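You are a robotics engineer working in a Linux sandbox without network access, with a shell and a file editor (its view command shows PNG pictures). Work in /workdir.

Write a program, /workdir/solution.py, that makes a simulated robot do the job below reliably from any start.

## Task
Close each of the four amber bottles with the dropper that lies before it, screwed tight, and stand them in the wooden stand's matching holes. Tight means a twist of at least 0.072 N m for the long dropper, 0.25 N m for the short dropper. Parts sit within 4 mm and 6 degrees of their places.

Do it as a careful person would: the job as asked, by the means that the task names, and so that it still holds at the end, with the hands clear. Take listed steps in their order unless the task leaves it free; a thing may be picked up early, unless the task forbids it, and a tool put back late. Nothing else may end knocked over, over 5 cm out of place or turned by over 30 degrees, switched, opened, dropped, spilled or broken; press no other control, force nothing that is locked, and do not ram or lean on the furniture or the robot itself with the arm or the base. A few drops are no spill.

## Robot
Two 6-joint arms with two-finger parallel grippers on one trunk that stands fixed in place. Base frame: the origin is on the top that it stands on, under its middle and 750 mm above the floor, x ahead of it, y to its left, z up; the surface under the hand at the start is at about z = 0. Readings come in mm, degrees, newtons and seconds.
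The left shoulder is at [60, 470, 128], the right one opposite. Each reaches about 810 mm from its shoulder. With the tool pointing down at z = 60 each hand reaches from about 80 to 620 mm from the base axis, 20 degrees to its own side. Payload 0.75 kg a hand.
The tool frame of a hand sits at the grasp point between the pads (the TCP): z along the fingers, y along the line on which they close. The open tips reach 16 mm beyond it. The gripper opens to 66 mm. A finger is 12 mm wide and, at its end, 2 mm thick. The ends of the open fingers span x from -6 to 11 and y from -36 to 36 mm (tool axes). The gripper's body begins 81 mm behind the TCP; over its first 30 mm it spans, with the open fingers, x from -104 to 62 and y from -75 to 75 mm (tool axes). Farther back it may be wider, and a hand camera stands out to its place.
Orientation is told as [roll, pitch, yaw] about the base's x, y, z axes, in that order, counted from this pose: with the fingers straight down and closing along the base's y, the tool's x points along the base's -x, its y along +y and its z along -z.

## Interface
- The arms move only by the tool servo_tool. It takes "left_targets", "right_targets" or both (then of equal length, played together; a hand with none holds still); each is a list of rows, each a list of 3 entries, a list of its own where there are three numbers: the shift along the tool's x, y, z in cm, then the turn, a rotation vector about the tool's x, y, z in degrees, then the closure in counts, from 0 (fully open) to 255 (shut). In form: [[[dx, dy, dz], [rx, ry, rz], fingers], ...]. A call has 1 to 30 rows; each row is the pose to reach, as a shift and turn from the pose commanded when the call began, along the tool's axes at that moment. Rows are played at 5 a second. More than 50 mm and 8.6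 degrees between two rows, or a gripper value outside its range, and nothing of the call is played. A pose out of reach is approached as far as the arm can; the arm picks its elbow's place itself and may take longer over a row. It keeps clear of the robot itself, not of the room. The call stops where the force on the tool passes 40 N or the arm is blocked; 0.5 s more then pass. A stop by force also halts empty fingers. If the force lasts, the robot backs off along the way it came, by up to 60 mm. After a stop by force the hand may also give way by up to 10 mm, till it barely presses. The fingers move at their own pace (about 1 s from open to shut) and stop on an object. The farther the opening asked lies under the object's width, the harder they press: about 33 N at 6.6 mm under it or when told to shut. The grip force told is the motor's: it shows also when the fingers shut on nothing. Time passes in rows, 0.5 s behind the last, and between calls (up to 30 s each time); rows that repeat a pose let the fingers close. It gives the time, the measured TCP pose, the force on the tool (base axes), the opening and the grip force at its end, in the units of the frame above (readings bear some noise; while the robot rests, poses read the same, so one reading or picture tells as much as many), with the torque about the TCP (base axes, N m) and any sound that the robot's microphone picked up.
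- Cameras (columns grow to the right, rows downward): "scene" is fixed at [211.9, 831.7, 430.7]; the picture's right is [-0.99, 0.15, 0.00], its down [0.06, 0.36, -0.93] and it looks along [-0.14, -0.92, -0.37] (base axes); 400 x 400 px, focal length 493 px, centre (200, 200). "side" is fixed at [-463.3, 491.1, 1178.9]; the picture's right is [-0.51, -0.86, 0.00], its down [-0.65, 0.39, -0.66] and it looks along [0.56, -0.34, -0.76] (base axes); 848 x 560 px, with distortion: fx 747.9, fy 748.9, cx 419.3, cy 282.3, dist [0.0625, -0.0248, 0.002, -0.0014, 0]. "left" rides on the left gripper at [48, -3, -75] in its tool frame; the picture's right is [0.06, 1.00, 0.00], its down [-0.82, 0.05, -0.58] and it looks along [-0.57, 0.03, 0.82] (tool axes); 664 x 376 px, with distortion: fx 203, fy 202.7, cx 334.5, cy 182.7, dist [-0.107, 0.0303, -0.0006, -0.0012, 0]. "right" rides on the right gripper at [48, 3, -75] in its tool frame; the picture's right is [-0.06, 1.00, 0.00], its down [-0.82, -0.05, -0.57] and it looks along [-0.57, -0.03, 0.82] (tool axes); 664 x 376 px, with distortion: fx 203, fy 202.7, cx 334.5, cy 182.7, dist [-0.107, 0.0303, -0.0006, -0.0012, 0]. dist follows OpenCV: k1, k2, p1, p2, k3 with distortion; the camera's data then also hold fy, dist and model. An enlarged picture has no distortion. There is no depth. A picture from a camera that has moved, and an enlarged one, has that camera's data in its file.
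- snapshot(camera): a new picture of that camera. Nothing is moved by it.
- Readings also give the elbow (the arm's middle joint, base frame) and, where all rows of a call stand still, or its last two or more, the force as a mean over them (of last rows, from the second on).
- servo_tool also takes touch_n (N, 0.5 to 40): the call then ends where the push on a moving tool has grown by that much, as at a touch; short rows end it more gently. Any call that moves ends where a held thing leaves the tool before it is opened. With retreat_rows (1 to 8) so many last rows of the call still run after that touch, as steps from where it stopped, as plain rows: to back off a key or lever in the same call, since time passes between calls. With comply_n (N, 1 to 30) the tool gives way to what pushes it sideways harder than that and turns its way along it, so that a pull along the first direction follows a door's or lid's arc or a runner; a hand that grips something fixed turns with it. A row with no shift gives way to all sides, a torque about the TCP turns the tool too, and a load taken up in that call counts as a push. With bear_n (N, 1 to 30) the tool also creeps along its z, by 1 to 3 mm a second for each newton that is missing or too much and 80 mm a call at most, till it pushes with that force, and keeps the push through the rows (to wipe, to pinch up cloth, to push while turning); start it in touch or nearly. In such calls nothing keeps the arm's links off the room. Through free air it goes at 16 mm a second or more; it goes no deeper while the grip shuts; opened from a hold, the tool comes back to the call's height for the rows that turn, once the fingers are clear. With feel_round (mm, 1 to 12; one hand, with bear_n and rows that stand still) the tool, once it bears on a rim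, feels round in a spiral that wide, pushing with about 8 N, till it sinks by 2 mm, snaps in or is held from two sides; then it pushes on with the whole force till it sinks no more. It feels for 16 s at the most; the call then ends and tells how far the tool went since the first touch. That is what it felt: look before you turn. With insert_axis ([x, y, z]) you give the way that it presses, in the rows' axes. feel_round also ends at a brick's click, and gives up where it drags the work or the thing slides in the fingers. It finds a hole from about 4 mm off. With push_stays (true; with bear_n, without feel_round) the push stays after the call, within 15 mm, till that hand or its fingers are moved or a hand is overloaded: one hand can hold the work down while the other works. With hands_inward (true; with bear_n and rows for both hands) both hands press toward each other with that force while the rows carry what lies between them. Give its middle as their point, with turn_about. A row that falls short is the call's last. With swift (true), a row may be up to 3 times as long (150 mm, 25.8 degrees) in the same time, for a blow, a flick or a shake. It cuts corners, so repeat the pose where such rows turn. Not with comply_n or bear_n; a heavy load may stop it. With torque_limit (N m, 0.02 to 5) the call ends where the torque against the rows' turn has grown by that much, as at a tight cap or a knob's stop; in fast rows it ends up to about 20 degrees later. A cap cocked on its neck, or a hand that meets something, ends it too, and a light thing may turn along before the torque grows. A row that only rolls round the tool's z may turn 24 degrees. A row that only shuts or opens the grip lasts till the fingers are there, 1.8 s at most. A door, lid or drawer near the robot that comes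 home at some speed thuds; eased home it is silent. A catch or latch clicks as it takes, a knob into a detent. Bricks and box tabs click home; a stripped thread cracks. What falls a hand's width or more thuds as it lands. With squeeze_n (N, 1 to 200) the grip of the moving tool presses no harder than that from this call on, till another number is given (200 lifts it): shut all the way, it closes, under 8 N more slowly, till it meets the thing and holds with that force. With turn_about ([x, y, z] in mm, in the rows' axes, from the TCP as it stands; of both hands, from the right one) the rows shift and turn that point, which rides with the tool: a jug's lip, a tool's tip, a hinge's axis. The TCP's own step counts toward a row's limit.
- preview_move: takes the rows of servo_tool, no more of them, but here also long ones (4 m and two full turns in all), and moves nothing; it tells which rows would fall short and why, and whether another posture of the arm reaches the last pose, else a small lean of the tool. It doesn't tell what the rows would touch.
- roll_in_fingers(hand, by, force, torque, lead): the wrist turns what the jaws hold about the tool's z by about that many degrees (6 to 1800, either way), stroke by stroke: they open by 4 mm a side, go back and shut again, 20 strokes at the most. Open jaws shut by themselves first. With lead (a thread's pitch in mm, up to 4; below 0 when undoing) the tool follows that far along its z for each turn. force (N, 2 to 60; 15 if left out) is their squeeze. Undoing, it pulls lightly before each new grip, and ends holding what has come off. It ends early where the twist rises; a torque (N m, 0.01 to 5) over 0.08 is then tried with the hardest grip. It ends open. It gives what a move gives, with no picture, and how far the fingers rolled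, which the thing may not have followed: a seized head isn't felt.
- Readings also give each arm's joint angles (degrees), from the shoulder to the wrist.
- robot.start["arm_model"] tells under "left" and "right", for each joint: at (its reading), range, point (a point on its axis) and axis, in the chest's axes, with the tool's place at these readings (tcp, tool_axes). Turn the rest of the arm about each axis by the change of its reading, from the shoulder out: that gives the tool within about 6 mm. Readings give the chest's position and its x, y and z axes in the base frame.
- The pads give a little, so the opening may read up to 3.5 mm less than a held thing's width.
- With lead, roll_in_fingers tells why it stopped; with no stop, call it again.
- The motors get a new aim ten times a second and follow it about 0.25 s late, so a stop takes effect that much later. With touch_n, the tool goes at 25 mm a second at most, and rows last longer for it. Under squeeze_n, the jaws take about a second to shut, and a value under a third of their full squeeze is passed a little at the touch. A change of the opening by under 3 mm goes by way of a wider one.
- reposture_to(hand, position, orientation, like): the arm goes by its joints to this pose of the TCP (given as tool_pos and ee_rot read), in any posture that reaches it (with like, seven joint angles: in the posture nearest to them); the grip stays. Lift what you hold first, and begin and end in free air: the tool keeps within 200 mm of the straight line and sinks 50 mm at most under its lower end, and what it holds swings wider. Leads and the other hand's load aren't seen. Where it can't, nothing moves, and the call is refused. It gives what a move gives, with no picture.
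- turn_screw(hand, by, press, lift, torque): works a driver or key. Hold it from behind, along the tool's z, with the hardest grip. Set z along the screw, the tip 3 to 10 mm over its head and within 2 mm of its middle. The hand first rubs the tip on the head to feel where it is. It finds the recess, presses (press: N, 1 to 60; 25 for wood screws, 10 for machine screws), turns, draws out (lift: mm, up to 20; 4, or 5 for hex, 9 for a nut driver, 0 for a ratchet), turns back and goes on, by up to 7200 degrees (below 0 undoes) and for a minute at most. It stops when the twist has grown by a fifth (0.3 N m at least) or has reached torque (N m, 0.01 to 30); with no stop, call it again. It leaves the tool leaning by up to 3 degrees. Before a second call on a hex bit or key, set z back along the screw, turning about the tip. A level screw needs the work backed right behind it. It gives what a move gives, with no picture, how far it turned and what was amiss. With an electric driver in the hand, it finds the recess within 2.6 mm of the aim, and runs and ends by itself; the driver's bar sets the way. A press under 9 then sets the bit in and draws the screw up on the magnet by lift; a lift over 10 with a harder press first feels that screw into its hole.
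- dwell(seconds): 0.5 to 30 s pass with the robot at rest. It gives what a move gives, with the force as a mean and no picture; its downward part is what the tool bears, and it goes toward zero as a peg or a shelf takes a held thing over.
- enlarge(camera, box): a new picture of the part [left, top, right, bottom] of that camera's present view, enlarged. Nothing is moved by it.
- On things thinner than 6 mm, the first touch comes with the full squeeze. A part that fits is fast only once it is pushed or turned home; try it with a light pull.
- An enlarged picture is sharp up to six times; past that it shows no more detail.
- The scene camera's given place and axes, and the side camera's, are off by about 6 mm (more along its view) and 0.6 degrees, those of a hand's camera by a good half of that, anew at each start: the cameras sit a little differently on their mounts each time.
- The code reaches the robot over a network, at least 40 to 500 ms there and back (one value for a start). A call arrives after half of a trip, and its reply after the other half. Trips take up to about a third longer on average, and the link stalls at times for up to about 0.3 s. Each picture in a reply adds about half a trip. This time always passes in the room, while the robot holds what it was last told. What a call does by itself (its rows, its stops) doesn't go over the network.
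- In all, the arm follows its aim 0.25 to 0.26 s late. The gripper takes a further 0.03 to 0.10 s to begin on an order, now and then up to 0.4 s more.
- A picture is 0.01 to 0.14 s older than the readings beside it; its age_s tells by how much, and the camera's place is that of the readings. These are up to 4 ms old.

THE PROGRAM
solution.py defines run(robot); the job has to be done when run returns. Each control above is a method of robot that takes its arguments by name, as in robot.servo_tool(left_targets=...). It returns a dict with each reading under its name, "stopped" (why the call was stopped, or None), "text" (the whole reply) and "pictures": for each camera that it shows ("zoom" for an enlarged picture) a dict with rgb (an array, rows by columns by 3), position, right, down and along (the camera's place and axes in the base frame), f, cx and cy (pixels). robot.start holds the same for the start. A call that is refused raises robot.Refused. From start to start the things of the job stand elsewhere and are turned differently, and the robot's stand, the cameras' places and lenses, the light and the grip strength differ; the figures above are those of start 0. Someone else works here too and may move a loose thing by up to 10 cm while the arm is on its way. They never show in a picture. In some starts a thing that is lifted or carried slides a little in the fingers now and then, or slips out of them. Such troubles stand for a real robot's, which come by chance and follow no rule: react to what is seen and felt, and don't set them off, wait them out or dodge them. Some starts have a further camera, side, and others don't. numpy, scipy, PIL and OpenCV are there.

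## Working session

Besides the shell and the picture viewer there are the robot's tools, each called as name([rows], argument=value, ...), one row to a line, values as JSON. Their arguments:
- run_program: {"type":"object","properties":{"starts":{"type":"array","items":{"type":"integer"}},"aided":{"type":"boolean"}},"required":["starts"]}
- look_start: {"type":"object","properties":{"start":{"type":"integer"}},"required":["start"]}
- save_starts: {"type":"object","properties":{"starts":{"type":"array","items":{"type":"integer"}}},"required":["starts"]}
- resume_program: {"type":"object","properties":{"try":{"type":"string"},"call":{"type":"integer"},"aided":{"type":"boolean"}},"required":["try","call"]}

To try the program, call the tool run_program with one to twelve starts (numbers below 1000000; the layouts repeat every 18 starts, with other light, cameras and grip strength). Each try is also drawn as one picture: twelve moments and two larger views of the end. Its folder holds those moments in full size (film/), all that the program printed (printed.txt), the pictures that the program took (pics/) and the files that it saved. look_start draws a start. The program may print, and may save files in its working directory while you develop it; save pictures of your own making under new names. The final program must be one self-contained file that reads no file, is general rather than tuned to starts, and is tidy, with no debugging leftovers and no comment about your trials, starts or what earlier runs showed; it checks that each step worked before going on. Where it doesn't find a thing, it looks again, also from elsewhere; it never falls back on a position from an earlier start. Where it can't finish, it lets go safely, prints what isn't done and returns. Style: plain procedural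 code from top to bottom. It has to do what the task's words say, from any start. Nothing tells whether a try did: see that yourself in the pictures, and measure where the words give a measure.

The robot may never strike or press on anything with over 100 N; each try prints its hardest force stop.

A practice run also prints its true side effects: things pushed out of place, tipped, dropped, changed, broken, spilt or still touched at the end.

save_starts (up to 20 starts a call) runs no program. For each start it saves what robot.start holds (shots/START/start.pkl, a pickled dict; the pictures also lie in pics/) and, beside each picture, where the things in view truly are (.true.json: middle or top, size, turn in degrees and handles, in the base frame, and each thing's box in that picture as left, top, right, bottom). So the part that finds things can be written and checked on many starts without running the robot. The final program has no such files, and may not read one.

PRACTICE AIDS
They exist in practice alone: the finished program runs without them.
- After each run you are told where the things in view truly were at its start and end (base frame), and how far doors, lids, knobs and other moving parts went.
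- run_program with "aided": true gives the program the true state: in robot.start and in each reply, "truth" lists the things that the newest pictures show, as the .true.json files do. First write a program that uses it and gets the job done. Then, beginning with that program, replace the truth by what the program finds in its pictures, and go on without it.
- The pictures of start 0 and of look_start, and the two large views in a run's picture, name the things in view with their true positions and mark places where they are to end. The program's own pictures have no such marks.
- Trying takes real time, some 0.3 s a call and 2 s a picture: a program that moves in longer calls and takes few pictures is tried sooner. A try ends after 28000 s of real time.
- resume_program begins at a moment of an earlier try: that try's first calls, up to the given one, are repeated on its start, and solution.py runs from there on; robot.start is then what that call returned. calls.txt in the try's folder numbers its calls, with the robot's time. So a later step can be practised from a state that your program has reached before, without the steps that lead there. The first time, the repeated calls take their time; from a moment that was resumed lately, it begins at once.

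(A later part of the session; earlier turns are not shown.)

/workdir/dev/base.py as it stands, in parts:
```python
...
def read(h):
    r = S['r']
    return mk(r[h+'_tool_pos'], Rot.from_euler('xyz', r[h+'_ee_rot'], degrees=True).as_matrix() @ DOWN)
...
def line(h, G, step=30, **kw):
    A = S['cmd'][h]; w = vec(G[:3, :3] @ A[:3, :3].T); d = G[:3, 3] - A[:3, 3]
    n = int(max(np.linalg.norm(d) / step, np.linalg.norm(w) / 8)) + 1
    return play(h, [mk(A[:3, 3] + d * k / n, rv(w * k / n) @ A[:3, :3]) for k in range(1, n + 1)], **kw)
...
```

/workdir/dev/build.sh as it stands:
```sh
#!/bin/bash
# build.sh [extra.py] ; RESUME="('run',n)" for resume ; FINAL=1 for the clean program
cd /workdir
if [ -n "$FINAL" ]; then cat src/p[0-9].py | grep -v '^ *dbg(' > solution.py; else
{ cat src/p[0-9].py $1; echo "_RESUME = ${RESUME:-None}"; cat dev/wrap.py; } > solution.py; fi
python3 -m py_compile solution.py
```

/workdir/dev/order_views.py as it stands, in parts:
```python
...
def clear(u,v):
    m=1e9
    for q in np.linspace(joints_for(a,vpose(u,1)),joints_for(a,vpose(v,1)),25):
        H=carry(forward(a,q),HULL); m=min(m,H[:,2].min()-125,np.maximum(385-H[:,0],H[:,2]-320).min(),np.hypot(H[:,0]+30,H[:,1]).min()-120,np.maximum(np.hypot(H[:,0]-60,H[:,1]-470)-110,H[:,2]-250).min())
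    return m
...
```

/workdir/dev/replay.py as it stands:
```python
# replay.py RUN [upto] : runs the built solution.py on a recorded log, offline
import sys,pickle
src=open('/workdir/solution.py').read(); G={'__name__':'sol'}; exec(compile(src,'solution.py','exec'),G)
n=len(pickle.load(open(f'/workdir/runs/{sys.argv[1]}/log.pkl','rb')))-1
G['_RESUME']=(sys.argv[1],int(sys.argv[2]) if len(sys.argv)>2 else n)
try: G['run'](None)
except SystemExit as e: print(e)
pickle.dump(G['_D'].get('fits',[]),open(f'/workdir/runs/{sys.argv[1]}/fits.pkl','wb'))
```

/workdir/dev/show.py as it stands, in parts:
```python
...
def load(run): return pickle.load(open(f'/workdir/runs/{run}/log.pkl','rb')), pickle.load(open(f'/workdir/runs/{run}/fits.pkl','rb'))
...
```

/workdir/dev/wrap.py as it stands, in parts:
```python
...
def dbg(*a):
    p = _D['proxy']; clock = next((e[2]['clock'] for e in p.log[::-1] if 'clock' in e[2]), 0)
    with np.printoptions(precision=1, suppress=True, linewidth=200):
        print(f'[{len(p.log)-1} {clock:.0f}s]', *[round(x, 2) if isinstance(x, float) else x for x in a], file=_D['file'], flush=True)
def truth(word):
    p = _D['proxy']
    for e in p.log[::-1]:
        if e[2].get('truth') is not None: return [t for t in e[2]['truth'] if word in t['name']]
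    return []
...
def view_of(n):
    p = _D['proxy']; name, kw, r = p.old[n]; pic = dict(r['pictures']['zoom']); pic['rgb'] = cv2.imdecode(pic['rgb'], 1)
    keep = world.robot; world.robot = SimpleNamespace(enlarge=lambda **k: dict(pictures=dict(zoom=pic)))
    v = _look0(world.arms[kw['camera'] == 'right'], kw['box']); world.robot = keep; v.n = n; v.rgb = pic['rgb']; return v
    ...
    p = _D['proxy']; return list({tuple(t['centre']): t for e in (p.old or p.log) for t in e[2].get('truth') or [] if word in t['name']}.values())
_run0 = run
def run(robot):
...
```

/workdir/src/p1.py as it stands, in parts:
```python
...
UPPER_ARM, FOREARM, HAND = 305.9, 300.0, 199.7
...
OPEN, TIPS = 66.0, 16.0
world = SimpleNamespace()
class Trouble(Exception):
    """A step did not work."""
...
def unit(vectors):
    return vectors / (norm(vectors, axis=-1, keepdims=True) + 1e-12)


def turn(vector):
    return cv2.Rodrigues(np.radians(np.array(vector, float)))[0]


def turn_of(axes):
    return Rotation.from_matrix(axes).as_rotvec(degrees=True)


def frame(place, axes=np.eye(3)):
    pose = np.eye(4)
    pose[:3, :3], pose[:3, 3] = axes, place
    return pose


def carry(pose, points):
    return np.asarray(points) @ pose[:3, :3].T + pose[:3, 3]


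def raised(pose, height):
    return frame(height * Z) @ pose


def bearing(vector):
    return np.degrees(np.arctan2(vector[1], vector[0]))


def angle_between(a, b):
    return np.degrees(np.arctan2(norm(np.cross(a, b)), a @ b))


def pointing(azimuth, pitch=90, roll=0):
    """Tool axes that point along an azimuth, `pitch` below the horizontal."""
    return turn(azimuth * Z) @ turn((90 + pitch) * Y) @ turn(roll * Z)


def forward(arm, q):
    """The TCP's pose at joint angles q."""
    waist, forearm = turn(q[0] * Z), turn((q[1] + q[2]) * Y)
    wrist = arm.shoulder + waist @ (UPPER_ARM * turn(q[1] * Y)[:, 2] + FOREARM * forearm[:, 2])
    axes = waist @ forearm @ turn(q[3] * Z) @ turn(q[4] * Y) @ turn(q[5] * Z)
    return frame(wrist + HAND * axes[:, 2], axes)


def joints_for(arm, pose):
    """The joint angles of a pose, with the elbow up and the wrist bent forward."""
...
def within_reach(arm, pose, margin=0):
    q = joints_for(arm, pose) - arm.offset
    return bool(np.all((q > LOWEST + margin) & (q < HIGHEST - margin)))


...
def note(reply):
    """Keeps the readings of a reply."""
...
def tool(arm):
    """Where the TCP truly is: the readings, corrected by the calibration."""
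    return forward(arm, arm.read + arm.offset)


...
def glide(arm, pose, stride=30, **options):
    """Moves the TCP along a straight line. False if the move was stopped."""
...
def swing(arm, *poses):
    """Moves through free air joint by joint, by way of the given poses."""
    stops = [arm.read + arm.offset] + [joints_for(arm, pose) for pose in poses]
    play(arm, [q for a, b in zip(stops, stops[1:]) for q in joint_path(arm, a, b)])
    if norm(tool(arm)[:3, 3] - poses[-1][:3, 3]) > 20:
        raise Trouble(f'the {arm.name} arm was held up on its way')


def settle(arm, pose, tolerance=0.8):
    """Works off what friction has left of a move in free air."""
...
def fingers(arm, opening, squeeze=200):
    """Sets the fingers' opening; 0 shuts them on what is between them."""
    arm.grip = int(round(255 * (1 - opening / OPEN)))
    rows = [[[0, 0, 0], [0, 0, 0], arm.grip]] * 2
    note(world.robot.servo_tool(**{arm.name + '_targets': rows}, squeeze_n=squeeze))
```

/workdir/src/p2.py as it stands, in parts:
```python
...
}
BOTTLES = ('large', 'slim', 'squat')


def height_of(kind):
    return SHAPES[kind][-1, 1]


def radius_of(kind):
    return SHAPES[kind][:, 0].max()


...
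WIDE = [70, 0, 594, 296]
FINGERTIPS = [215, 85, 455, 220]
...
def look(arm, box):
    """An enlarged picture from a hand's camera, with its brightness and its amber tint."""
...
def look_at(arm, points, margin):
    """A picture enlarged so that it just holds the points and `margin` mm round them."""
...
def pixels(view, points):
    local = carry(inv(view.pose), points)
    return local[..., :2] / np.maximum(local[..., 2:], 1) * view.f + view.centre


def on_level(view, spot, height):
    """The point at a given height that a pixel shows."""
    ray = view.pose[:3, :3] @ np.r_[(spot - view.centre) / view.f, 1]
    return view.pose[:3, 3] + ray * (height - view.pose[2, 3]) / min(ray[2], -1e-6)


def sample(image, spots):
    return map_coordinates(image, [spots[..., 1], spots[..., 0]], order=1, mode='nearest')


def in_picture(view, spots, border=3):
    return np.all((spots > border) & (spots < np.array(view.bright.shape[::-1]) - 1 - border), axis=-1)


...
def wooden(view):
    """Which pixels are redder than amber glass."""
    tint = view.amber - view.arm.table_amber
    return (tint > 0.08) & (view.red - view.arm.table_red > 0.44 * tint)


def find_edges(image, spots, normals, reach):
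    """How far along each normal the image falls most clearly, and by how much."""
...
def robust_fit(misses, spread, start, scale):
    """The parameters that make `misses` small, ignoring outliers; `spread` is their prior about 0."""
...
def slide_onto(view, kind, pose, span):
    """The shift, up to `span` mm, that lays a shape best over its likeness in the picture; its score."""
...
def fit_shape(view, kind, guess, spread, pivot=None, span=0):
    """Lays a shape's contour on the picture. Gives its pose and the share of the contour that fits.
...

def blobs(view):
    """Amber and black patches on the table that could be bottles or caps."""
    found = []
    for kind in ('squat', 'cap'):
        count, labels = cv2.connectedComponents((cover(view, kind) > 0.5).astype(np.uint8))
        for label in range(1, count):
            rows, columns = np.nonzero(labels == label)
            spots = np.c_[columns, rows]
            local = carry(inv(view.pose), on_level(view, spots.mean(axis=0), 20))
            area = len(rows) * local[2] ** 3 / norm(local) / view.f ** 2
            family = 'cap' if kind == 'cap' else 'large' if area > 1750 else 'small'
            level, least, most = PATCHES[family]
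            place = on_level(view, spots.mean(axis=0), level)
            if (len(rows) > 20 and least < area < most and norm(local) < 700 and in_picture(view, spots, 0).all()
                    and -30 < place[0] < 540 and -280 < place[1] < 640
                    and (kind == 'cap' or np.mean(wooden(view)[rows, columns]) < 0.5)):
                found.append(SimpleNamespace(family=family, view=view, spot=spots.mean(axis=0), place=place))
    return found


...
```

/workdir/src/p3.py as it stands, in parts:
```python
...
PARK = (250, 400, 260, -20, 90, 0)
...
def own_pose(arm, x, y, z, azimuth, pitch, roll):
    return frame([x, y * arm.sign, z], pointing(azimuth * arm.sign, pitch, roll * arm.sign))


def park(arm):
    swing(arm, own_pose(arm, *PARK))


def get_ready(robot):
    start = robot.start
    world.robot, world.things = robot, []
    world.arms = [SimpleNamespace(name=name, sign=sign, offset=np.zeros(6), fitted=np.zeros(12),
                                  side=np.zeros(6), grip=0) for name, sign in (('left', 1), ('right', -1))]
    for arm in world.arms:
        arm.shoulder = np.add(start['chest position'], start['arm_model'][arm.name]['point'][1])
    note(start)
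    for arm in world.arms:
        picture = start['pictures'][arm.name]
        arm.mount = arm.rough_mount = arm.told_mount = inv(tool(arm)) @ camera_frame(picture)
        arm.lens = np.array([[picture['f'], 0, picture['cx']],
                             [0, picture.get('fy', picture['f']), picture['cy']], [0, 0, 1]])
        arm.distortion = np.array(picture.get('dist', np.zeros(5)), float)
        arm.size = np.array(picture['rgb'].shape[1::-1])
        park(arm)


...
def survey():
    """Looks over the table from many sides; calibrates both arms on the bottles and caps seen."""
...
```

View /workdir/pics/m1.png

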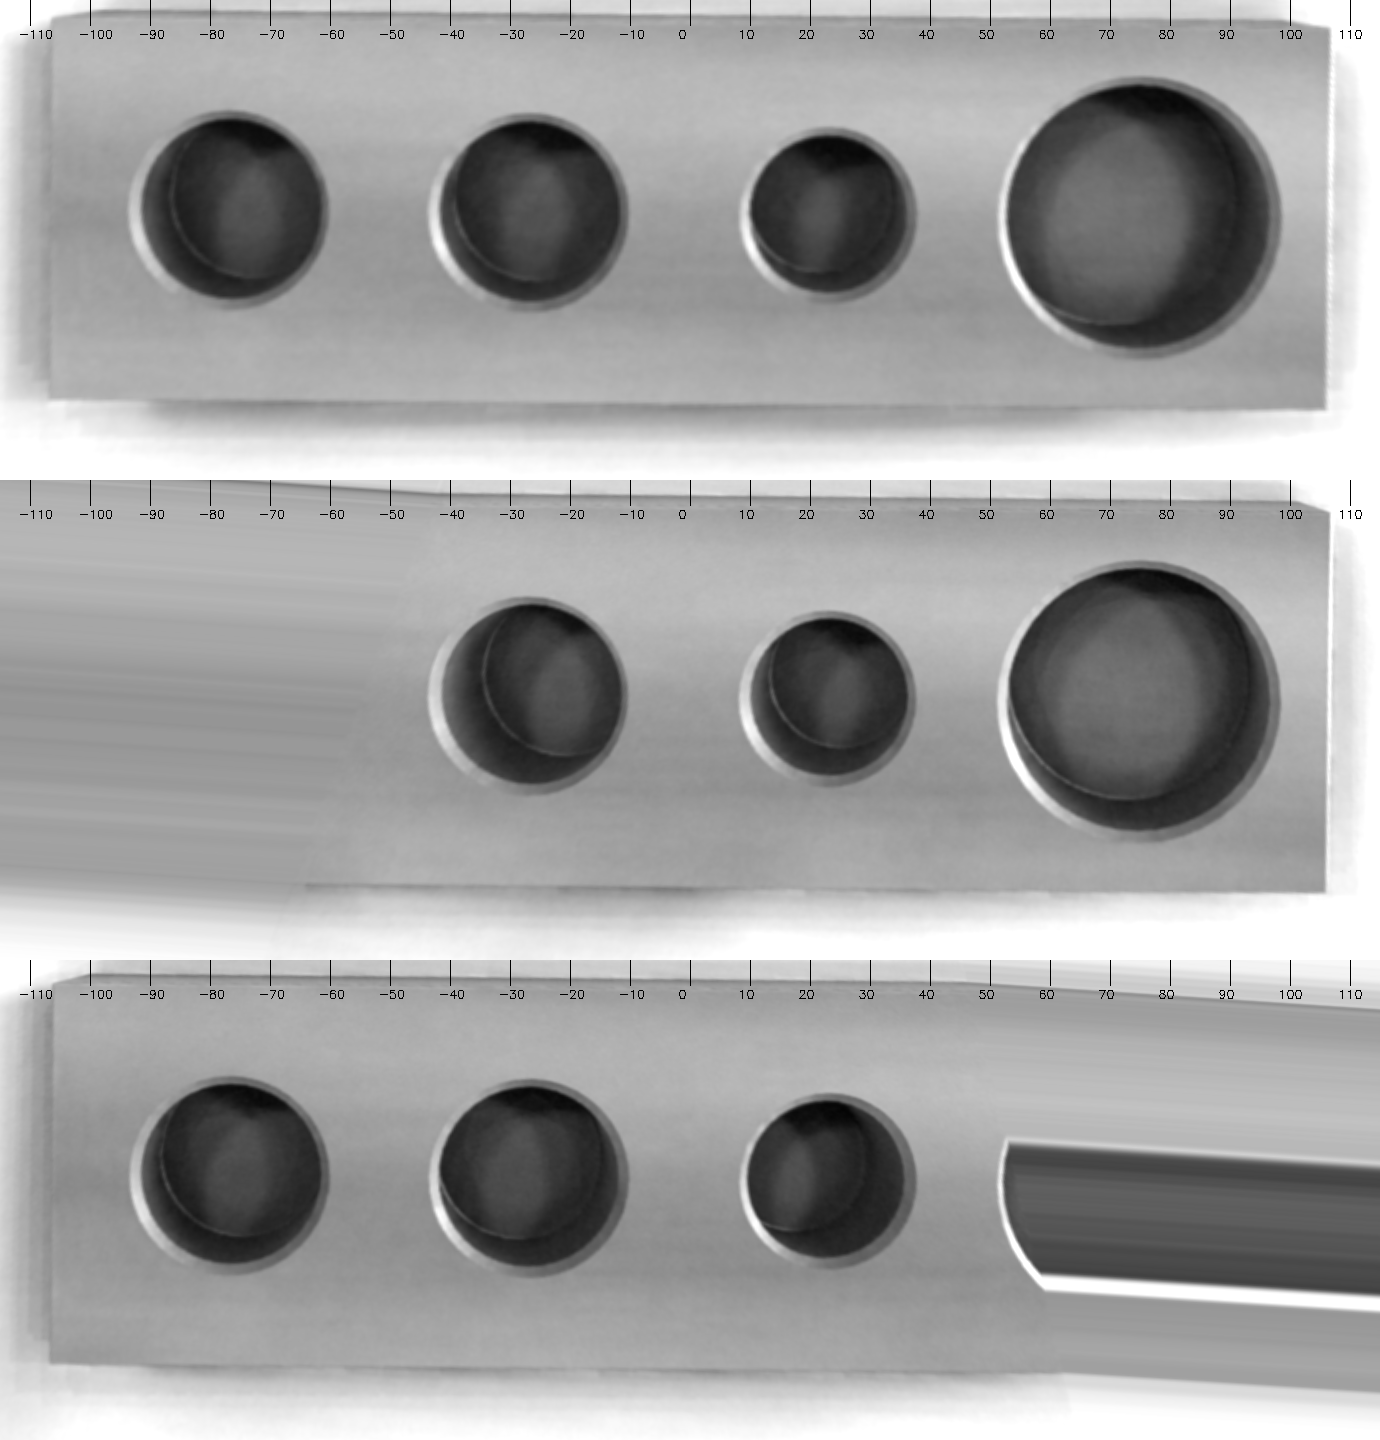

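```bash
cd /workdir
python3 - <<'E'
s=open('/workdir/src/p2.py').read()
s=s.replace('''BOTTLES = ('large', 'slim', 'squat')
''','''COLLAR = 17.5
STEM_RADIUS, SHORT_STEM, LONG_STEM = 3.1, 34.5, 87.5
# The stand, from the middle of its underside: its half sizes and height, and its holes along x.
STAND = np.array([107, 32, 24])
HOLES = [('large', 75.5, 22.05), ('slim', 23.2, 13.3), ('squat', -27, 15.15), ('squat', -77, 15.15)]
HOLE_FLOOR = 6
''')
s=s.replace('''def blobs(view):''','''def stem_contrast(view, cap, start, end):
    """How clearly a glass stem shows along a lying cap's axis between two distances from its collar."""
    along, across = np.meshgrid(np.arange(start, end, 0.5), np.arange(-12, 12, 0.2), indexing='ij')
    best = 0
    for swerve in np.radians(np.arange(-3, 3.1, 0.5)):
        spots = pixels(view, carry(cap, np.stack([0 * along, across + swerve * along, -along], axis=-1)))
        strip = np.log(sample(view.bright, spots) + 5)
        detail = np.median(gaussian_filter1d(strip, 1) - gaussian_filter1d(strip, 8), axis=0)
        best = max(best, np.std(detail[np.abs(across[0]) < STEM_RADIUS + 1.5]))
    return best


def place_stand(view, around):
    """The stand's rough pose in a picture, by its lit top with the dark holes in it."""
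    grid = np.mgrid[-260:260:2, -260:260:2].transpose(2, 1, 0) + around[:2]
    spots = pixels(view, np.dstack([grid, np.full(grid.shape[:2], STAND[2])]))
    wood, bright = (sample(wooden(view) * 1.0, spots) > 0.5) & in_picture(view, spots), sample(view.bright, spots)
    if wood.sum() < 700:
        return None
    top = (wood & (bright > 0.65 * np.percentile(bright[wood], 75))).astype(np.float32)
    best = (0, None)
    for azimuth in range(0, 360, 4):
        x, y = (np.mgrid[-124:125:2, -124:125:2].transpose(2, 1, 0) @ turn(azimuth * Z)[:2, :2]).transpose(2, 0, 1)
        beyond = np.maximum(np.abs(x) - STAND[0], np.abs(y) - STAND[1])
        template = np.where(beyond < 0, 1, np.where(beyond < 12, -0.5, 0))
        for _, place, radius in HOLES:
            template[np.hypot(x - place, y) < radius] = -1
        _, score, _, (i, k) = cv2.minMaxLoc(cv2.matchTemplate(top, template.astype(np.float32), cv2.TM_CCORR))
        if score > best[0]:
            best = score, frame(np.r_[grid[k + 62, i + 62], 0], turn(azimuth * Z))
    return best[1]


def fit_stand(view, guess):
    """Lays the stand's contour and hole rims on the picture. Gives its pose and the length that fits."""
    corners = np.array([[x, y, z] for x in (-1, 1) for y in (-1, 1) for z in (0, 1)]) * STAND
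    hull = corners[cv2.convexHull(pixels(view, carry(guess, corners)).astype(np.float32), returnPoints=False)[:, 0]]
    sides = [np.linspace(a, b, int(norm(b - a) / 2))[1:-1] for a, b in zip(hull, np.roll(hull, -1, axis=0))]
    rims = [np.c_[place + radius * np.cos(angles), radius * np.sin(angles), np.full(len(angles), STAND[2] - 1.5)]
            for _, place, radius in HOLES for angles in [np.arange(0, 2 * np.pi, 1 / radius)]]
    points = np.vstack(sides + rims)
    ahead = points + 0.01 * np.vstack([np.gradient(line, axis=0) for line in sides + rims])
    inside = np.vstack([np.tile(STAND[2] / 2 * Z, (len(line), 1)) for line in sides]
                       + [np.tile(line.mean(axis=0), (len(line), 1)) for line in rims])
    is_rim = np.arange(len(points)) >= sum(len(line) for line in sides)
    tint = np.clip((view.red - view.arm.table_red) / 0.14, 0, 1)

    def placed(x):
        return frame(x[:3]) @ guess @ frame(np.zeros(3), turn(x[3] * Z))

    x = np.zeros(4)
    for reach in (24, 16, 10, 6, 4, 3):
        spots = pixels(view, carry(placed(x), points))
        ways = unit(pixels(view, carry(placed(x), ahead)) - spots) @ [[0, 1], [-1, 0]]
        ways *= np.sign((ways * (spots - pixels(view, carry(placed(x), inside)))).sum(axis=1))[:, None]
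        offsets, falls = np.where(is_rim, find_edges(-np.log(view.bright + 8), spots, ways, reach),
                                  find_edges(tint, spots, ways, reach))
        edges = spots + ways * offsets[:, None]
        seen = (falls > 0.3) & in_picture(view, edges)

        def misses(x):
            return ((pixels(view, carry(placed(x), points)) - edges) * ways).sum(axis=1)[seen]

        x = robust_fit(misses, np.array([8, 8, 2.5, 4]), x, max(0.7, reach / 6))
    return placed(x), np.sum(np.abs(misses(x)) < 2)


def blobs(view):''')
open('/workdir/src/p2.py','w').write(s)
s=open('/workdir/src/p3.py').read()
s=s.replace("side=np.zeros(6), grip=0)","side=np.zeros(6), grip=0, load=None)")
s=s.replace("world.robot, world.things = robot, []","world.robot, world.things, world.stand, world.far_edge = robot, [], None, 400")
s=s.replace("def park(arm):\n    swing(arm, own_pose(arm, *PARK))","def park(arm):\n    travel(arm, own_pose(arm, *PARK))")
s=s.replace("        park(arm)\n\n\ndef learn","        swing(arm, own_pose(arm, *PARK))\n\n\ndef learn").replace("        park(arm)\n        locate_camera","        swing(arm, own_pose(arm, *PARK))\n        locate_camera")
s+='''

def standing(place):
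    return frame([place[0], place[1], 0])


def lying(place, azimuth):
    """The pose of a cap with its middle at a place and its stem along an azimuth; its x points up."""
    axes = turn(azimuth * Z) @ turn(-90 * Y)
    return frame([place[0], place[1], radius_of('cap')], axes) @ frame(-16 * Z)


def middle_of(thing):
    return carry(thing.pose, (16 if thing.kind == 'cap' else height_of(thing.kind) / 2) * Z)


def nearer_arm(place):
    return min(world.arms, key=lambda arm: norm(place - arm.shoulder))


def other(arm):
    return world.arms[arm is world.arms[0]]


def go_see(arm, place):
    """Takes a hand to where its camera has a place on the table in clear view."""
    for pitch in (70, 80, 90, 100, 110, 60, 50, 40):
        axes = pointing(bearing(place - arm.shoulder), pitch)
        pose = frame(place - axes[:, 2] * (210 - place[2]) / -axes[2, 2], axes)
        if within_reach(arm, pose, 5) and norm((carry(pose, -HAND * Z) - arm.shoulder)[:2]) > 170:
            break
    travel(arm, pose)


def find_lying(view, place):
    """The pose of the cap that lies near a place, whichever way it points, and how well it fits."""
    scored = [(slide_onto(view, 'cap', lying(place, azimuth), 20)[1], azimuth) for azimuth in range(0, 360, 15)]
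    azimuth = max(scored)[1]
    return max((fit_shape(view, 'cap', lying(place, way), [2, 10, 10, 10, 2], span=20)
                for way in (azimuth, azimuth + 180)), key=lambda fit: fit[1])


def inspect(arm, family, place):
    """Looks closely at what may be a bottle or a dropper. None if it is neither."""
    go_see(arm, place)
    if family == 'cap':
        pose, share = find_lying(look_at(arm, [place], 42), place)
        thing = SimpleNamespace(kind='cap', pose=pose, on_table=True)
        if share > 0.5:
            view = look_at(arm, carry(pose, [[0, 0, 0], [0, 0, -LONG_STEM]]), 15)
            thing.longish = stem_contrast(view, pose, SHORT_STEM + 8, LONG_STEM - 10)
            dbg('stem', 1000 * thing.longish, 1000 * stem_contrast(view, pose, 5, 25))
    else:
        kinds = ('large',) if family == 'large' else ('slim', 'squat')
        view = look_at(arm, carry(standing(place), [[0, 0, 0], [0, 0, height_of(kinds[0])]]), 38)
        fits = [fit_shape(view, kind, standing(place), [10, 10, 1.5, 0.3, 0.3], span=25) for kind in kinds]
        (pose, share), kind = max(zip(fits, kinds), key=lambda pair: pair[0][1])
        thing = SimpleNamespace(kind=kind, pose=pose, on_table=True, dropper=None, slimmish=fits[0][1] - fits[-1][1])
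        dbg('slimmish', thing.slimmish)
    dbg('inspect', arm.name, family, place, middle_of(thing), share, check(thing))
    return thing if share > 0.45 else None


def find_things():
    """Finds the bottles and droppers and pairs them in the order in which they stand in their row."""
    found = {'large': [], 'small': [], 'cap': []}
    wanted = {'large': 1, 'small': 3, 'cap': 4}
    for _ in range(3):
        marks = survey()
        while True:
            due = [mark for family in wanted for mark in sorted(
                (mark for mark in marks if mark.family == family and all(
                    norm((mark.place - middle_of(thing))[:2]) > 30 for thing in found[family])),
                key=lambda mark: -len(mark.blobs))[:wanted[family] - len(found[family])]]
            if not due:
                break
            mark = max(due, key=lambda mark: mark.place[1])
            marks = [rest for rest in marks if rest is not mark]
            arm = nearer_arm(mark.place)
            park(other(arm))
            thing = inspect(arm, mark.family, mark.place)
            if thing and all(norm(middle_of(thing) - middle_of(known)) > 15 for known in found[mark.family]):
                found[mark.family].append(thing)
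                world.things.append(thing)
        for arm in world.arms:
            park(arm)
        if all(len(found[family]) == wanted[family] for family in wanted):
            break
    else:
        raise Trouble('not all bottles and droppers were found')
    world.far_edge = max([380] + [middle_of(thing)[0] + 45 for thing in world.things])
    slim = max(found['small'], key=lambda thing: thing.slimmish)
    long = max(found['cap'], key=lambda thing: thing.longish)
    for thing in found['small']:
        thing.kind = 'slim' if thing is slim else 'squat'
    for thing in found['cap']:
        thing.stem = LONG_STEM if thing is long else SHORT_STEM
    bottles = found['large'] + sorted(found['small'], key=lambda thing: (thing is not slim, -thing.pose[1, 3]))
    droppers = sorted(found['cap'], key=lambda thing: (thing is not long, -middle_of(thing)[1]))
    return list(zip(bottles, droppers))


def find_stand(arm):
    """Finds the wooden stand on the arm's own side of the table."""
    for x, y, z in ((330, 300, 280), (280, 180, 280), (330, 420, 280), (220, 300, 280)):
        travel(arm, own_pose(arm, x, y, z, 0, 90, 0))
        view = look(arm, WIDE)
        pose = place_stand(view, tool(arm)[:3, 3])
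        if pose is not None:
            pose, length = fit_stand(look_at(arm, carry(pose, [-STAND, STAND]), 15), pose)
            dbg('stand', pose[:3, 3], bearing(pose[:3, 0]), length)
            if length > 300:
                world.stand = pose
                return
    raise Trouble('the stand was not found')
'''
open('/workdir/src/p3.py','w').write(s)
s=open('/workdir/dev/wrap.py').read()
s=s.replace("_run0 = run","""def check(thing, pose=None):
    pose = thing.pose if pose is None else pose; cap = thing.kind == 'cap'
    T = [t for t in truth('dropper') if ('bottle' in t['name']) != cap]
    if not T: return ''
    def mid(t): return carry(pose, ((41.6 - t['size'][2] / 2) if cap else t['size'][2] / 2) * Z)
    t = min(T, key=lambda t: norm(mid(t) - t['centre'])); e = mid(t) - t['centre']
    return f"<{t['name'][:5]} err {e.round(1)} tilt {angle_between(pose[:3, 2], Z):.1f}/{t['tilt']}" + (f" az {bearing(-pose[:3, 2]):.1f}/{(t['yaw'] + 270) % 360 - 180}>" if cap and t['tilt'] > 45 else '>')
_run0 = run""")
open('/workdir/dev/wrap.py','w').write(s)
E
cat > src/p4.py <<'E'


# ---------------------------------------------------------------- keeping clear

def hand_points(arm, opening):
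    """Points on the gripper and on what it holds, in the tool frame."""
    points = [[x * (4.7 + 0.17 * back), side * (opening / 2 + out * (3 + 0.53 * back)), TIPS - back]
              for back in (0, 10, 20, 35, 50, 65, 80) for x in (-1, 1) for side in (-1, 1) for out in (0, 1)]
    for xs, ys, zs in (((-22, 22), range(-75, 76, 25), (-81, -105)), ((36, 62), (-15, 15), (-60, -90)),
                       ((-104, -65), (-21, 21), (-105, -145)), ((-30, 30), (-35, 35), (-150, -HAND))):
        points += [[x, y, z] for x in xs for y in ys for z in zs]
    if arm.load and arm.load.kind == 'cap':
        points += list(carry(arm.hold, [-arm.load.stem * Z, height_of('cap') * Z]))
    elif arm.load:
        points += list(carry(arm.hold, radius_of(arm.load.kind) * np.array([X, Y, -X, -Y])))
    return np.array(points)


def posts(skip=None):
    """What stands on the table, as upright cylinders: x, y, radius and top."""
    found = [[0, 0, 58, 70], [-15, 0, 40, 900]] + [[*arm.shoulder[:2], 85, 170] for arm in world.arms]
    for thing in world.things:
        if thing is skip or not thing.on_table:
            continue
        if thing.kind == 'cap':
            found += [[*carry(thing.pose, along * Z)[:2], 11, 21] for along in (8, 22, 35)]
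            found += [[*carry(thing.pose, -along * Z)[:2], 4, 14] for along in range(5, int(LONG_STEM), 8)
                      if along < getattr(thing, 'stem', 0)]
        else:
            top = thing.pose[2, 3] + height_of(thing.kind) + (30 if thing.dropper else 0)
            found.append([*thing.pose[:2, 3], radius_of(thing.kind), top])
    return np.array(found)


def clearance(arm, poses, opening, skip=None):
    """How near the hand comes to the things, to the other hand and to the cluttered back of the table."""
    points = np.vstack([carry(pose, hand_points(arm, opening)) for pose in poses])
    cylinders = posts(skip)
    beside = norm(points[:, None, :2] - cylinders[:, :2], axis=2) - cylinders[:, 2]
    nearest = np.maximum(beside, points[:, 2:] - cylinders[:, 3]).min()
    left = points[points[:, 1] > -90]
    for behind, height in ((0, 130), (15, 185), (65, 300)):
        nearest = np.maximum(world.far_edge + behind - left[:, 0], left[:, 2] - height).min(initial=nearest)
    mate = carry(tool(other(arm)), hand_points(other(arm), other(arm).width))
    return min(nearest, norm(points[::3, None] - mate, axis=2).min() - 15)


def travel(arm, pose):
    """Moves through free air, by way of a high pose near the shoulder if the direct way is not clear."""
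    start, end = arm.read + arm.offset, joints_for(arm, pose)
    if np.abs(end - start).max() < 1.5:
        return
    routes = [[start, end]] + [[start] + [np.r_[q[0], -4, 84, q[3:]] for q in vias] + [end]
                               for vias in ([(start + end) / 2], [start, end])]
    gaps = []
    for route in routes:
        path = [q for a, b in zip(route, route[1:]) for q in np.linspace(a, b, 12)]
        gaps.append(min(clearance(arm, [forward(arm, q) for q in path[1:-1]], arm.width), 15))
        if gaps[-1] == 15:
            break
    if gaps[0] < 15: dbg('travel', arm.name, np.array(gaps), start, end)
    swing(arm, *[forward(arm, q) for q in routes[int(np.argmax(gaps))][1:]])


# ---------------------------------------------------------------- picking up and putting down

def grasp_pose(thing, azimuth, lean):
    """The tool's pose for pinching a thing from above: a bottle's neck or cap, or a dropper's collar."""
    if thing.kind == 'cap':
        point, azimuth = carry(thing.pose, COLLAR / 2 * Z), bearing(-thing.pose[:3, 2])
        depth = (8.2 - 4.7 * np.sin(np.radians(lean))) / np.cos(np.radians(lean))
    else:
        point, depth = carry(thing.pose, (height_of(thing.kind) - (3.5 if thing.dropper else 6.5)) * Z), 6
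    return frame(point, pointing(azimuth, 90 - lean)) @ frame((depth - TIPS) * Z)


def lift_for(thing):
    """How far a thing must be raised to pass over the others."""
    return 25 + max([60] + [height_of(rest.kind) + (30 if rest.dropper else 0) for rest in world.things
                            if rest is not thing and rest.on_table and rest.kind != 'cap' and rest.pose[2, 3] < 4])


def plan_grasp(arm, thing):
    """The azimuth and lean that leave the most room round the hand, with that room; None if out of reach."""
    best, outward = None, bearing(thing.pose[:3, 3] - arm.shoulder)
    for swerve in [0] if thing.kind == 'cap' else range(-150, 151, 15):
        for lean in (0, 10, 20, 30):
            pose = grasp_pose(thing, outward + swerve, lean)
            if within_reach(arm, pose, 3) and within_reach(arm, raised(pose, lift_for(thing) + 10), 3):
                room = clearance(arm, [pose], PINCH_OPENING, skip=thing)
                merit = min(room, 18) - 0.15 * lean - 0.01 * abs(swerve)
                if best is None or merit > best.merit:
                    best = SimpleNamespace(azimuth=outward + swerve, lean=lean, room=room, merit=merit)
    return best


def sight(arm, thing):
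    """Takes a thing's pose anew from a close picture. False if it is not where it was."""
    ends = carry(thing.pose, [[0, 0, 0], [0, 0, height_of(thing.kind)]])
    view = look_at(arm, ends, radius_of(thing.kind) + 12)
    if thing.kind == 'cap':
        pose, share = fit_shape(view, 'cap', thing.pose, [2, 6, 6, 6, 1.5], span=12)
    else:
        pose, share = fit_shape(view, thing.kind, standing(thing.pose[:3, 3]), [6, 6, 2, 0.3, 0.3], span=12)
    dbg('sight', thing.kind, share, pose[:3, 3] - thing.pose[:3, 3], check(thing, pose))
    if share > 0.35:
        thing.pose = pose
    return share > 0.35


def centred(hold, height):
    """A round thing's pose in the tool frame after flat fingers have closed on it at a height on its axis."""
    axis = unit(hold[:3, 2] * [1, 0, 1])
    return frame(carry(hold, height * Z) * [1, 0, 1], np.c_[np.cross(Y, axis), Y, axis]) @ frame(-height * Z)


def check_grip(arm):
    if arm.width < 8:
        lost, arm.load = arm.load, None
        raise Trouble(f'the {arm.name} hand lost the {lost.kind}')


PINCH_OPENING = 38


def pick(arm, thing):
    """Picks a thing up from the table and lifts it over the others."""
    plan = plan_grasp(arm, thing)
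    dbg('pick', arm.name, thing.kind, vars(plan))
    grasp = grasp_pose(thing, plan.azimuth, plan.lean)
    travel(arm, raised(grasp, lift_for(thing)))
    fingers(arm, OPEN if thing.kind != 'cap' else PINCH_OPENING)
    back = frame(np.zeros(3) if thing.kind == 'cap' else max(30 - 1.5 * plan.lean, 0) * unit(grasp[:3, 0] * [1, 1, 0]))
    glide(arm, back @ raised(grasp, 55 if thing.kind == 'cap' else 45))
    if not sight(arm, thing):
        raise Trouble('not seen')
    grasp = grasp_pose(thing, plan.azimuth, plan.lean)
    fingers(arm, PINCH_OPENING)
    glide(arm, raised(grasp, 24))
    settle(arm, raised(grasp, 24), 1.5)
    look(arm, FINGERTIPS)
    glide(arm, raised(grasp, 0.3), stride=10)
    settle(arm, grasp)
    dbg('at grasp', (inv(grasp) @ tool(arm))[:3, 3])
    fingers(arm, 0)
    height = COLLAR / 2 if thing.kind == 'cap' else height_of(thing.kind) - 6
    arm.load, arm.hold, thing.on_table = thing, centred(inv(tool(arm)) @ thing.pose, height), False
    dbg('gripped', arm.width)
    check_grip(arm)
    glide(arm, raised(grasp, lift_for(thing)), stride=20)
    look(arm, [180, 30, 490, 330])
    dbg('lifted', arm.width, check(thing, held(arm)))
    check_grip(arm)


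def held(arm):
    return tool(arm) @ arm.hold


def upright(arm, place, height, azimuth):
    """The tool pose that holds the load upright with its point at `height` on a place."""
    axis = arm.hold[:3, 2]
    pitch = 90 + np.degrees(np.arctan2(axis[0], -axis[2]))
    level = turn(azimuth * Z) @ turn((90 + 180 - pitch) * Y)
    return frame(place, level) @ frame(-carry(arm.hold, height * Z))


def let_go(arm, opening=PINCH_OPENING):
    fingers(arm, opening)
    arm.load = None


def set_down(arm):
    """Stands the held bottle on a free spot that both hands reach."""
    bottle, cylinders = arm.load, posts()
    spots = [np.array([x, y, 0]) for x in range(150, 311, 20) for y in range(-60, 41, 20)
             if all(norm([x, y] - mate.shoulder[:2]) < 530 for mate in world.arms)]
    spot = max(spots, key=lambda spot: min((norm(cylinders[:, :2] - spot[:2], axis=1) - cylinders[:, 2]).min(), 80)
               - norm(spot - [220, -10, 0]) / 20)
    pose = upright(arm, spot, 0, bearing(spot - arm.shoulder))
    travel(arm, raised(pose, lift_for(bottle)))
    check_grip(arm)
    glide(arm, raised(pose, 12))
    glide(arm, raised(pose, -4), stride=6)
    dbg('set down', held(arm)[:3, 3] - spot)
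    bottle.pose, bottle.on_table = standing(held(arm)[:3, 3]), True
    let_go(arm)
    glide(arm, raised(pose, 70), stride=20)
E
cat > src/p5.py <<'E'


# ---------------------------------------------------------------- closing a bottle

LIP_HEIGHT = 200
BELOW_LIP = {'large': 43, 'slim': 39, 'squat': 39}
WAIT = (255, 210, 210, -92, 0, 0)


def station(worker):
    """Where a bottle's lip is while it is being closed."""
    return np.array([250, 50 * worker.sign, LIP_HEIGHT])


def side_grasp(holder, kind, pose):
    """The holder's pose round the body of a bottle."""
    axis, level = pose[:3, 2], pointing(WAIT[3] * holder.sign, 0)[:, 2]
    ahead = unit(level - axis * (level @ axis))
    return frame(carry(pose, (height_of(kind) - BELOW_LIP[kind]) * Z), np.c_[-axis, np.cross(ahead, -axis), ahead])


def facing(arm, pose):
    """The same pose of a round thing, turned about its axis so that its y is the tool's."""
    across = unit(np.cross(tool(arm)[:3, 1], pose[:3, 2]))
    return frame(pose[:3, 3], np.c_[across, np.cross(pose[:3, 2], across), pose[:3, 2]])


def sight_bottle(arm, kind, guess, spread, span=0):
    view = look_at(arm, carry(guess, [[0, 0, 0], [0, 0, height_of(kind)]]), radius_of(kind) + 4 + span)
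    pose, share = fit_shape(view, kind, facing(arm, guess), spread, span=span)
    dbg('bottle', arm.name, share, pose[:3, 3] - guess[:3, 3], angle_between(pose[:3, 2], guess[:3, 2]), check(SimpleNamespace(kind=kind), pose))
    return pose, share


def hand_over(worker, holder):
    """The holder takes the bottle's body from the side while the worker holds its neck."""
    bottle = worker.load
    kind, lip = bottle.kind, station(worker)
    travel(holder, own_pose(holder, *WAIT))
    travel(worker, upright(worker, lip, height_of(kind), bearing(lip - worker.shoulder)))
    check_grip(worker)
    pose = held(worker)
    for back in (70, 35):
        glide(holder, side_grasp(holder, kind, pose) @ frame(-back * Z))
        pose, share = sight_bottle(holder, kind, pose, [4, 5, 5, 3, 3], span=10)
    grasp = side_grasp(holder, kind, pose)
    glide(holder, grasp, stride=15)
    settle(holder, grasp)
    world.mismatch = held(worker)[:3, 3] - pose[:3, 3]
    fingers(holder, 0)
    holder.load, holder.hold = bottle, centred(inv(tool(holder)) @ pose, height_of(kind) - BELOW_LIP[kind])
    dbg('holder', holder.width, world.mismatch)
    check_grip(holder)
    let_go(worker)
    glide(worker, raised(tool(worker), 40))
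    sight_bottle(holder, kind, held(holder), [2, 0.5, 2, 1, 2])
    glide(holder, own_pose(holder, *WAIT))
    check_grip(holder)


def over_neck(worker, bottle_pose, kind, gap):
    """The worker's pose that holds the dropper on the bottle's axis, its collar `gap` over the lip."""
    axis, level = bottle_pose[:3, 2], pointing(-45 * worker.sign, 0, 180)[:, 1]
    across = unit(np.cross(level, axis))
    cap = frame(carry(bottle_pose, (height_of(kind) + gap) * Z), np.c_[across, np.cross(axis, across), axis])
    return cap @ inv(worker.hold)


def insert(worker, holder):
    """Lowers the dropper's stem into the bottle and leaves its cap resting on the neck."""
    bottle, dropper = holder.load, worker.load
    kind, stem = bottle.kind, dropper.stem
    home = frame(station(worker) - height_of(kind) * Z)
    travel(worker, own_pose(worker, 250, 150, 260, -45, 90, 0))
    travel(worker, over_neck(worker, home, kind, stem + 30))
    glide(holder, side_grasp(holder, kind, home))
    check_grip(worker)
    check_grip(holder)
    pose, share = sight_bottle(holder, kind, held(holder), [2, 0.5, 2, 1, 2])
    holder.hold = inv(tool(holder)) @ pose
    glide(worker, over_neck(worker, pose, kind, stem + 12))
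    seen, share = sight_bottle(worker, kind, pose, [3, 3, 3, 1, 1], span=8)
    for gap in (stem + 6, stem - 6, 4, -3):
        goal = over_neck(worker, seen, kind, gap)
        glide(worker, goal, stride=10)
        if gap > 0:
            settle(worker, goal)
        ends = carry(held(worker), [[0, 0, 15], [0, 0, -gap - 15]])
        look_at(worker, ends, 14)
        dbg('gap', gap, (inv(goal) @ tool(worker))[:3, 3], check(dropper, held(worker)))
        look_at(holder, ends, 14)
    let_go(worker)
    bottle.dropper = dropper
    glide(worker, tool(worker) @ frame(-40 * Z), stride=15)
    look_at(holder, ends, 14)
    dbg('released', truth('dropper'))


def screw(worker, holder):
    """Turns the cap down from above till it is tight."""
    bottle = holder.load
    kind = bottle.kind
    pose = frame(world.mismatch) @ held(holder)
    cap = pose @ frame((height_of(kind) - 6) * Z)
    azimuth = bearing(cap[:3, 3] - worker.shoulder)

    def over_cap(cap, azimuth):
        axis, level = cap[:3, 2], pointing(azimuth)[:, 1]
        across = unit(np.cross(level, -axis))
        return frame(carry(cap, (3 + TIPS) * Z), np.c_[across, np.cross(-axis, across), -axis])

    glide(worker, raised(tool(worker), 60))
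    glide(worker, raised(over_cap(cap, (180 - 45) * worker.sign), 50))
    swing(worker, raised(over_cap(cap, azimuth), 45))
    view = look_at(worker, carry(cap, [[0, 0, 0], [0, 0, 41]]), 22)
    seen, share = fit_shape(view, 'cap', cap, [3, 3, 3, 1.5, 1.5], span=8)
    dbg('cap', share, seen[:3, 3] - cap[:3, 3], angle_between(seen[:3, 2], cap[:3, 2]), check(bottle.dropper, seen))
    grasp = over_cap(frame(seen[:3, 3], cap[:3, :3]), azimuth)
    glide(worker, grasp, stride=12)
    settle(worker, grasp)
    ends = carry(held(holder), [[0, 0, height_of(kind) - 20], [0, 0, height_of(kind) + 20]])
    look_at(holder, ends, 14)
    for _ in range(3):
        reply = note(world.robot.roll_in_fingers(hand=worker.name, by=720, force=15, lead=3, torque=0.1 if kind == 'large' else 0.3))
        dbg('roll', reply['text'][:500], reply['stopped'])
        look_at(holder, ends, 14)
        dbg('after', (inv(grasp) @ tool(worker))[:3, 3], turn_of((inv(grasp) @ tool(worker))[:3, :3]), [t for t in truth('dropper') if t['centre'][2] > 100])
        if reply['stopped'] or 'twist' in reply['text']:
            break
    worker.side = np.zeros(6)
    fingers(worker, 0)
    lip = seen @ frame(6 * Z)
    worker.load, worker.hold = bottle, centred(inv(tool(worker)) @ frame(lip[:3, 3], pose[:3, :3]) @ frame(-height_of(kind) * Z), height_of(kind))
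    dbg('taken', worker.width)
    check_grip(worker)
    let_go(holder, OPEN)
    glide(holder, tool(holder) @ frame(-60 * Z), stride=20)
    sight_bottle(holder, kind, frame(-world.mismatch) @ held(worker), [3, 3, 3, 2, 2], span=6)
    look_at(worker, carry(held(worker), [[0, 0, 0], [0, 0, height_of(kind)]]), 25)
    glide(holder, own_pose(holder, *WAIT))


def put_in_stand(arm, hole):
    """Stands the held bottle in a hole of the stand."""
    bottle = arm.load

    def in_hole():
        return upright(arm, carry(world.stand, [HOLES[hole][1], 0, HOLE_FLOOR]), 0, bearing(world.stand[:3, 0]))

    travel(arm, raised(in_hole(), 160 if hole else 90))
    check_grip(arm)
    glide(arm, raised(in_hole(), 70))
    centre = carry(world.stand, [HOLES[hole][1], 0, STAND[2]])
    pose, length = fit_stand(look_at(arm, [centre], 60), world.stand)
    dbg('stand', pose[:3, 3] - world.stand[:3, 3], length)
    world.stand = pose
    glide(arm, raised(in_hole(), 24), stride=15)
    settle(arm, raised(in_hole(), 24))
    look_at(arm, [centre], 40)
    dbg('over hole', check(bottle, held(arm)))
    glide(arm, raised(in_hole(), -4), stride=6)
    dbg('in hole', (inv(in_hole()) @ tool(arm))[:3, 3])
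    bottle.pose, bottle.on_table = frame(carry(world.stand, [HOLES[hole][1], 0, HOLE_FLOOR])), True
    let_go(arm)
    glide(arm, raised(in_hole(), 100 if hole else 60), stride=20)
    look_at(arm, [centre], 60)
    dbg('stood', check(bottle))


def choose_worker(bottle, dropper):
    """The right hand if it can pick up both parts, since it also serves the stand; else the dropper's."""
    left, right = world.arms
    plans = {arm.name: [plan_grasp(arm, thing) for thing in (bottle, dropper)] for arm in world.arms}

    def merit(arm):
        on_bottle, on_dropper = plans[arm.name]
        if on_dropper is None:
            return -1000
        return min(on_dropper.merit, on_bottle.merit if on_bottle else 0, 12) + 3 * (arm is right)

    return max(world.arms, key=merit)


def run(robot):
    get_ready(robot)
    pairs = find_things()
    left, right = world.arms
    find_stand(right)
    for hole, (bottle, dropper) in enumerate(pairs):
        dbg('=====', hole, bottle.kind)
        worker = choose_worker(bottle, dropper)
        holder = other(worker)
        if plan_grasp(worker, bottle) is None:
            park(worker)
            pick(holder, bottle)
            set_down(holder)
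        travel(holder, own_pose(holder, *WAIT))
        pick(worker, bottle)
        hand_over(worker, holder)
        pick(worker, dropper)
        insert(worker, holder)
        screw(worker, holder)
        if worker is left:
            set_down(left)
            park(left)
            park(right)
            pick(right, bottle)
        put_in_stand(right, hole)
        if hole == 1: break
E
python3 - <<'E'
s=open('/workdir/src/p4.py').read()
a=s.index("    axis = arm.hold[:3, 2]\n    pitch"); b=s.index("def let_go")
s=s[:a]+'''    lean = np.degrees(np.arctan2(-arm.hold[0, 2], -arm.hold[2, 2]))
    return frame(place, pointing(azimuth, 90 - lean)) @ frame(-carry(arm.hold, height * Z))


'''+s[b:]
open('/workdir/src/p4.py','w').write(s)
E
cat > dev/t3.py <<'E'


def run(robot):
    get_ready(robot); marks = survey()
    for n in range(63, 84):
        if n < len(robot.old) and robot.old[n][0] == 'enlarge' and robot.old[n-1][0] != 'enlarge':
            v = view_of(n); c = on_level(v, np.array([332, 188]), 10); pose, share = find_lying(v, c); v2 = view_of(n + 1)
            print(n, round(share, 2), pose[:3, 3].round(1), round(bearing(-pose[:3, 2]), 1), round(angle_between(pose[:3, 2], Z), 1), 'stem', round(1000 * stem_contrast(v2, pose, 42, 77), 1), round(1000 * stem_contrast(v2, pose, 5, 25), 1))
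    v = view_of(50); t0 = _tm.time(); p = place_stand(v, v.pose[:3, 3]); print(p[:3, 3], bearing(p[:3, 0]), _tm.time() - t0)
    for n in (50, 56, 62):
        q, l = fit_stand(view_of(n), p); print(q[:3, 3].round(1), round(bearing(q[:3, 0]), 2), l)
    a = world.arms[0]; b = SimpleNamespace(kind='squat', pose=standing([300, 200]), dropper=None, on_table=True); a.load = b
    a.hold = centred(inv(grasp_pose(b, -40, 20)) @ b.pose, 50); print((upright(a, np.array([250, 50, 200]), 56.5, -60) @ a.hold).round(2))
E
dev/build.sh dev/t3.py; for s in 17 10; do python3 dev/replay.py 007_start$s | grep -v fingers; done
```

```text
65 0.71 [308.4 198.9   6.7] -41.9 89.8 stem 0.8 20.8
69 0.79 [277.6 376.4   6.6] -24.6 87.7 stem 19.9 19.6
73 0.73 [261.8  32.8   6.8] -44.6 90.4 stem 0.8 25.2
77 0.62 [161.5  53.9   7.9] 8.2 92.4 stem 2.3 104.1
[ 347.0616368  -360.25251247    0.        ] 88.0 0.6537735462188721
[ 347.9 -361.1    2.1] 89.91 705
[ 348.4 -361.7    2.2] 89.99 506
[ 348.3 -361.     2.5] 89.93 492
[[  0.5    0.87   0.   250.  ]
 [ -0.87   0.5    0.    50.  ]
 [ -0.     0.     1.   143.5 ]
 [  0.     0.     0.     1.  ]]
65 0.85 [355.   56.6   8. ] 22.6 92.8 stem 0.6 75.2
69 0.87 [332.5 271.2   6.9] -45.1 89.4 stem 0.8 42.5
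73 0.87 [385.7 148.5   6.8] -37.8 89.1 stem 1.1 36.4
77 0.59 [164.  245.9   7.5] 11.3 90.2 stem 44.0 39.7
[ 396.15095879 -309.38807103    0.        ] 88.0 0.6367011070251465
[ 395.9 -310.1   -1.3] 89.5 704
[ 396.3 -310.5   -1. ] 89.49 523
[ 396.7 -309.9   -1. ] 89.49 500
[[  0.5    0.87   0.   250.  ]
 [ -0.87   0.5    0.    50.  ]
 [ -0.     0.     1.   143.5 ]
 [  0.     0.     0.     1.  ]]
```

```bash
cd /workdir; dev/build.sh
```

```text
(no output)
```

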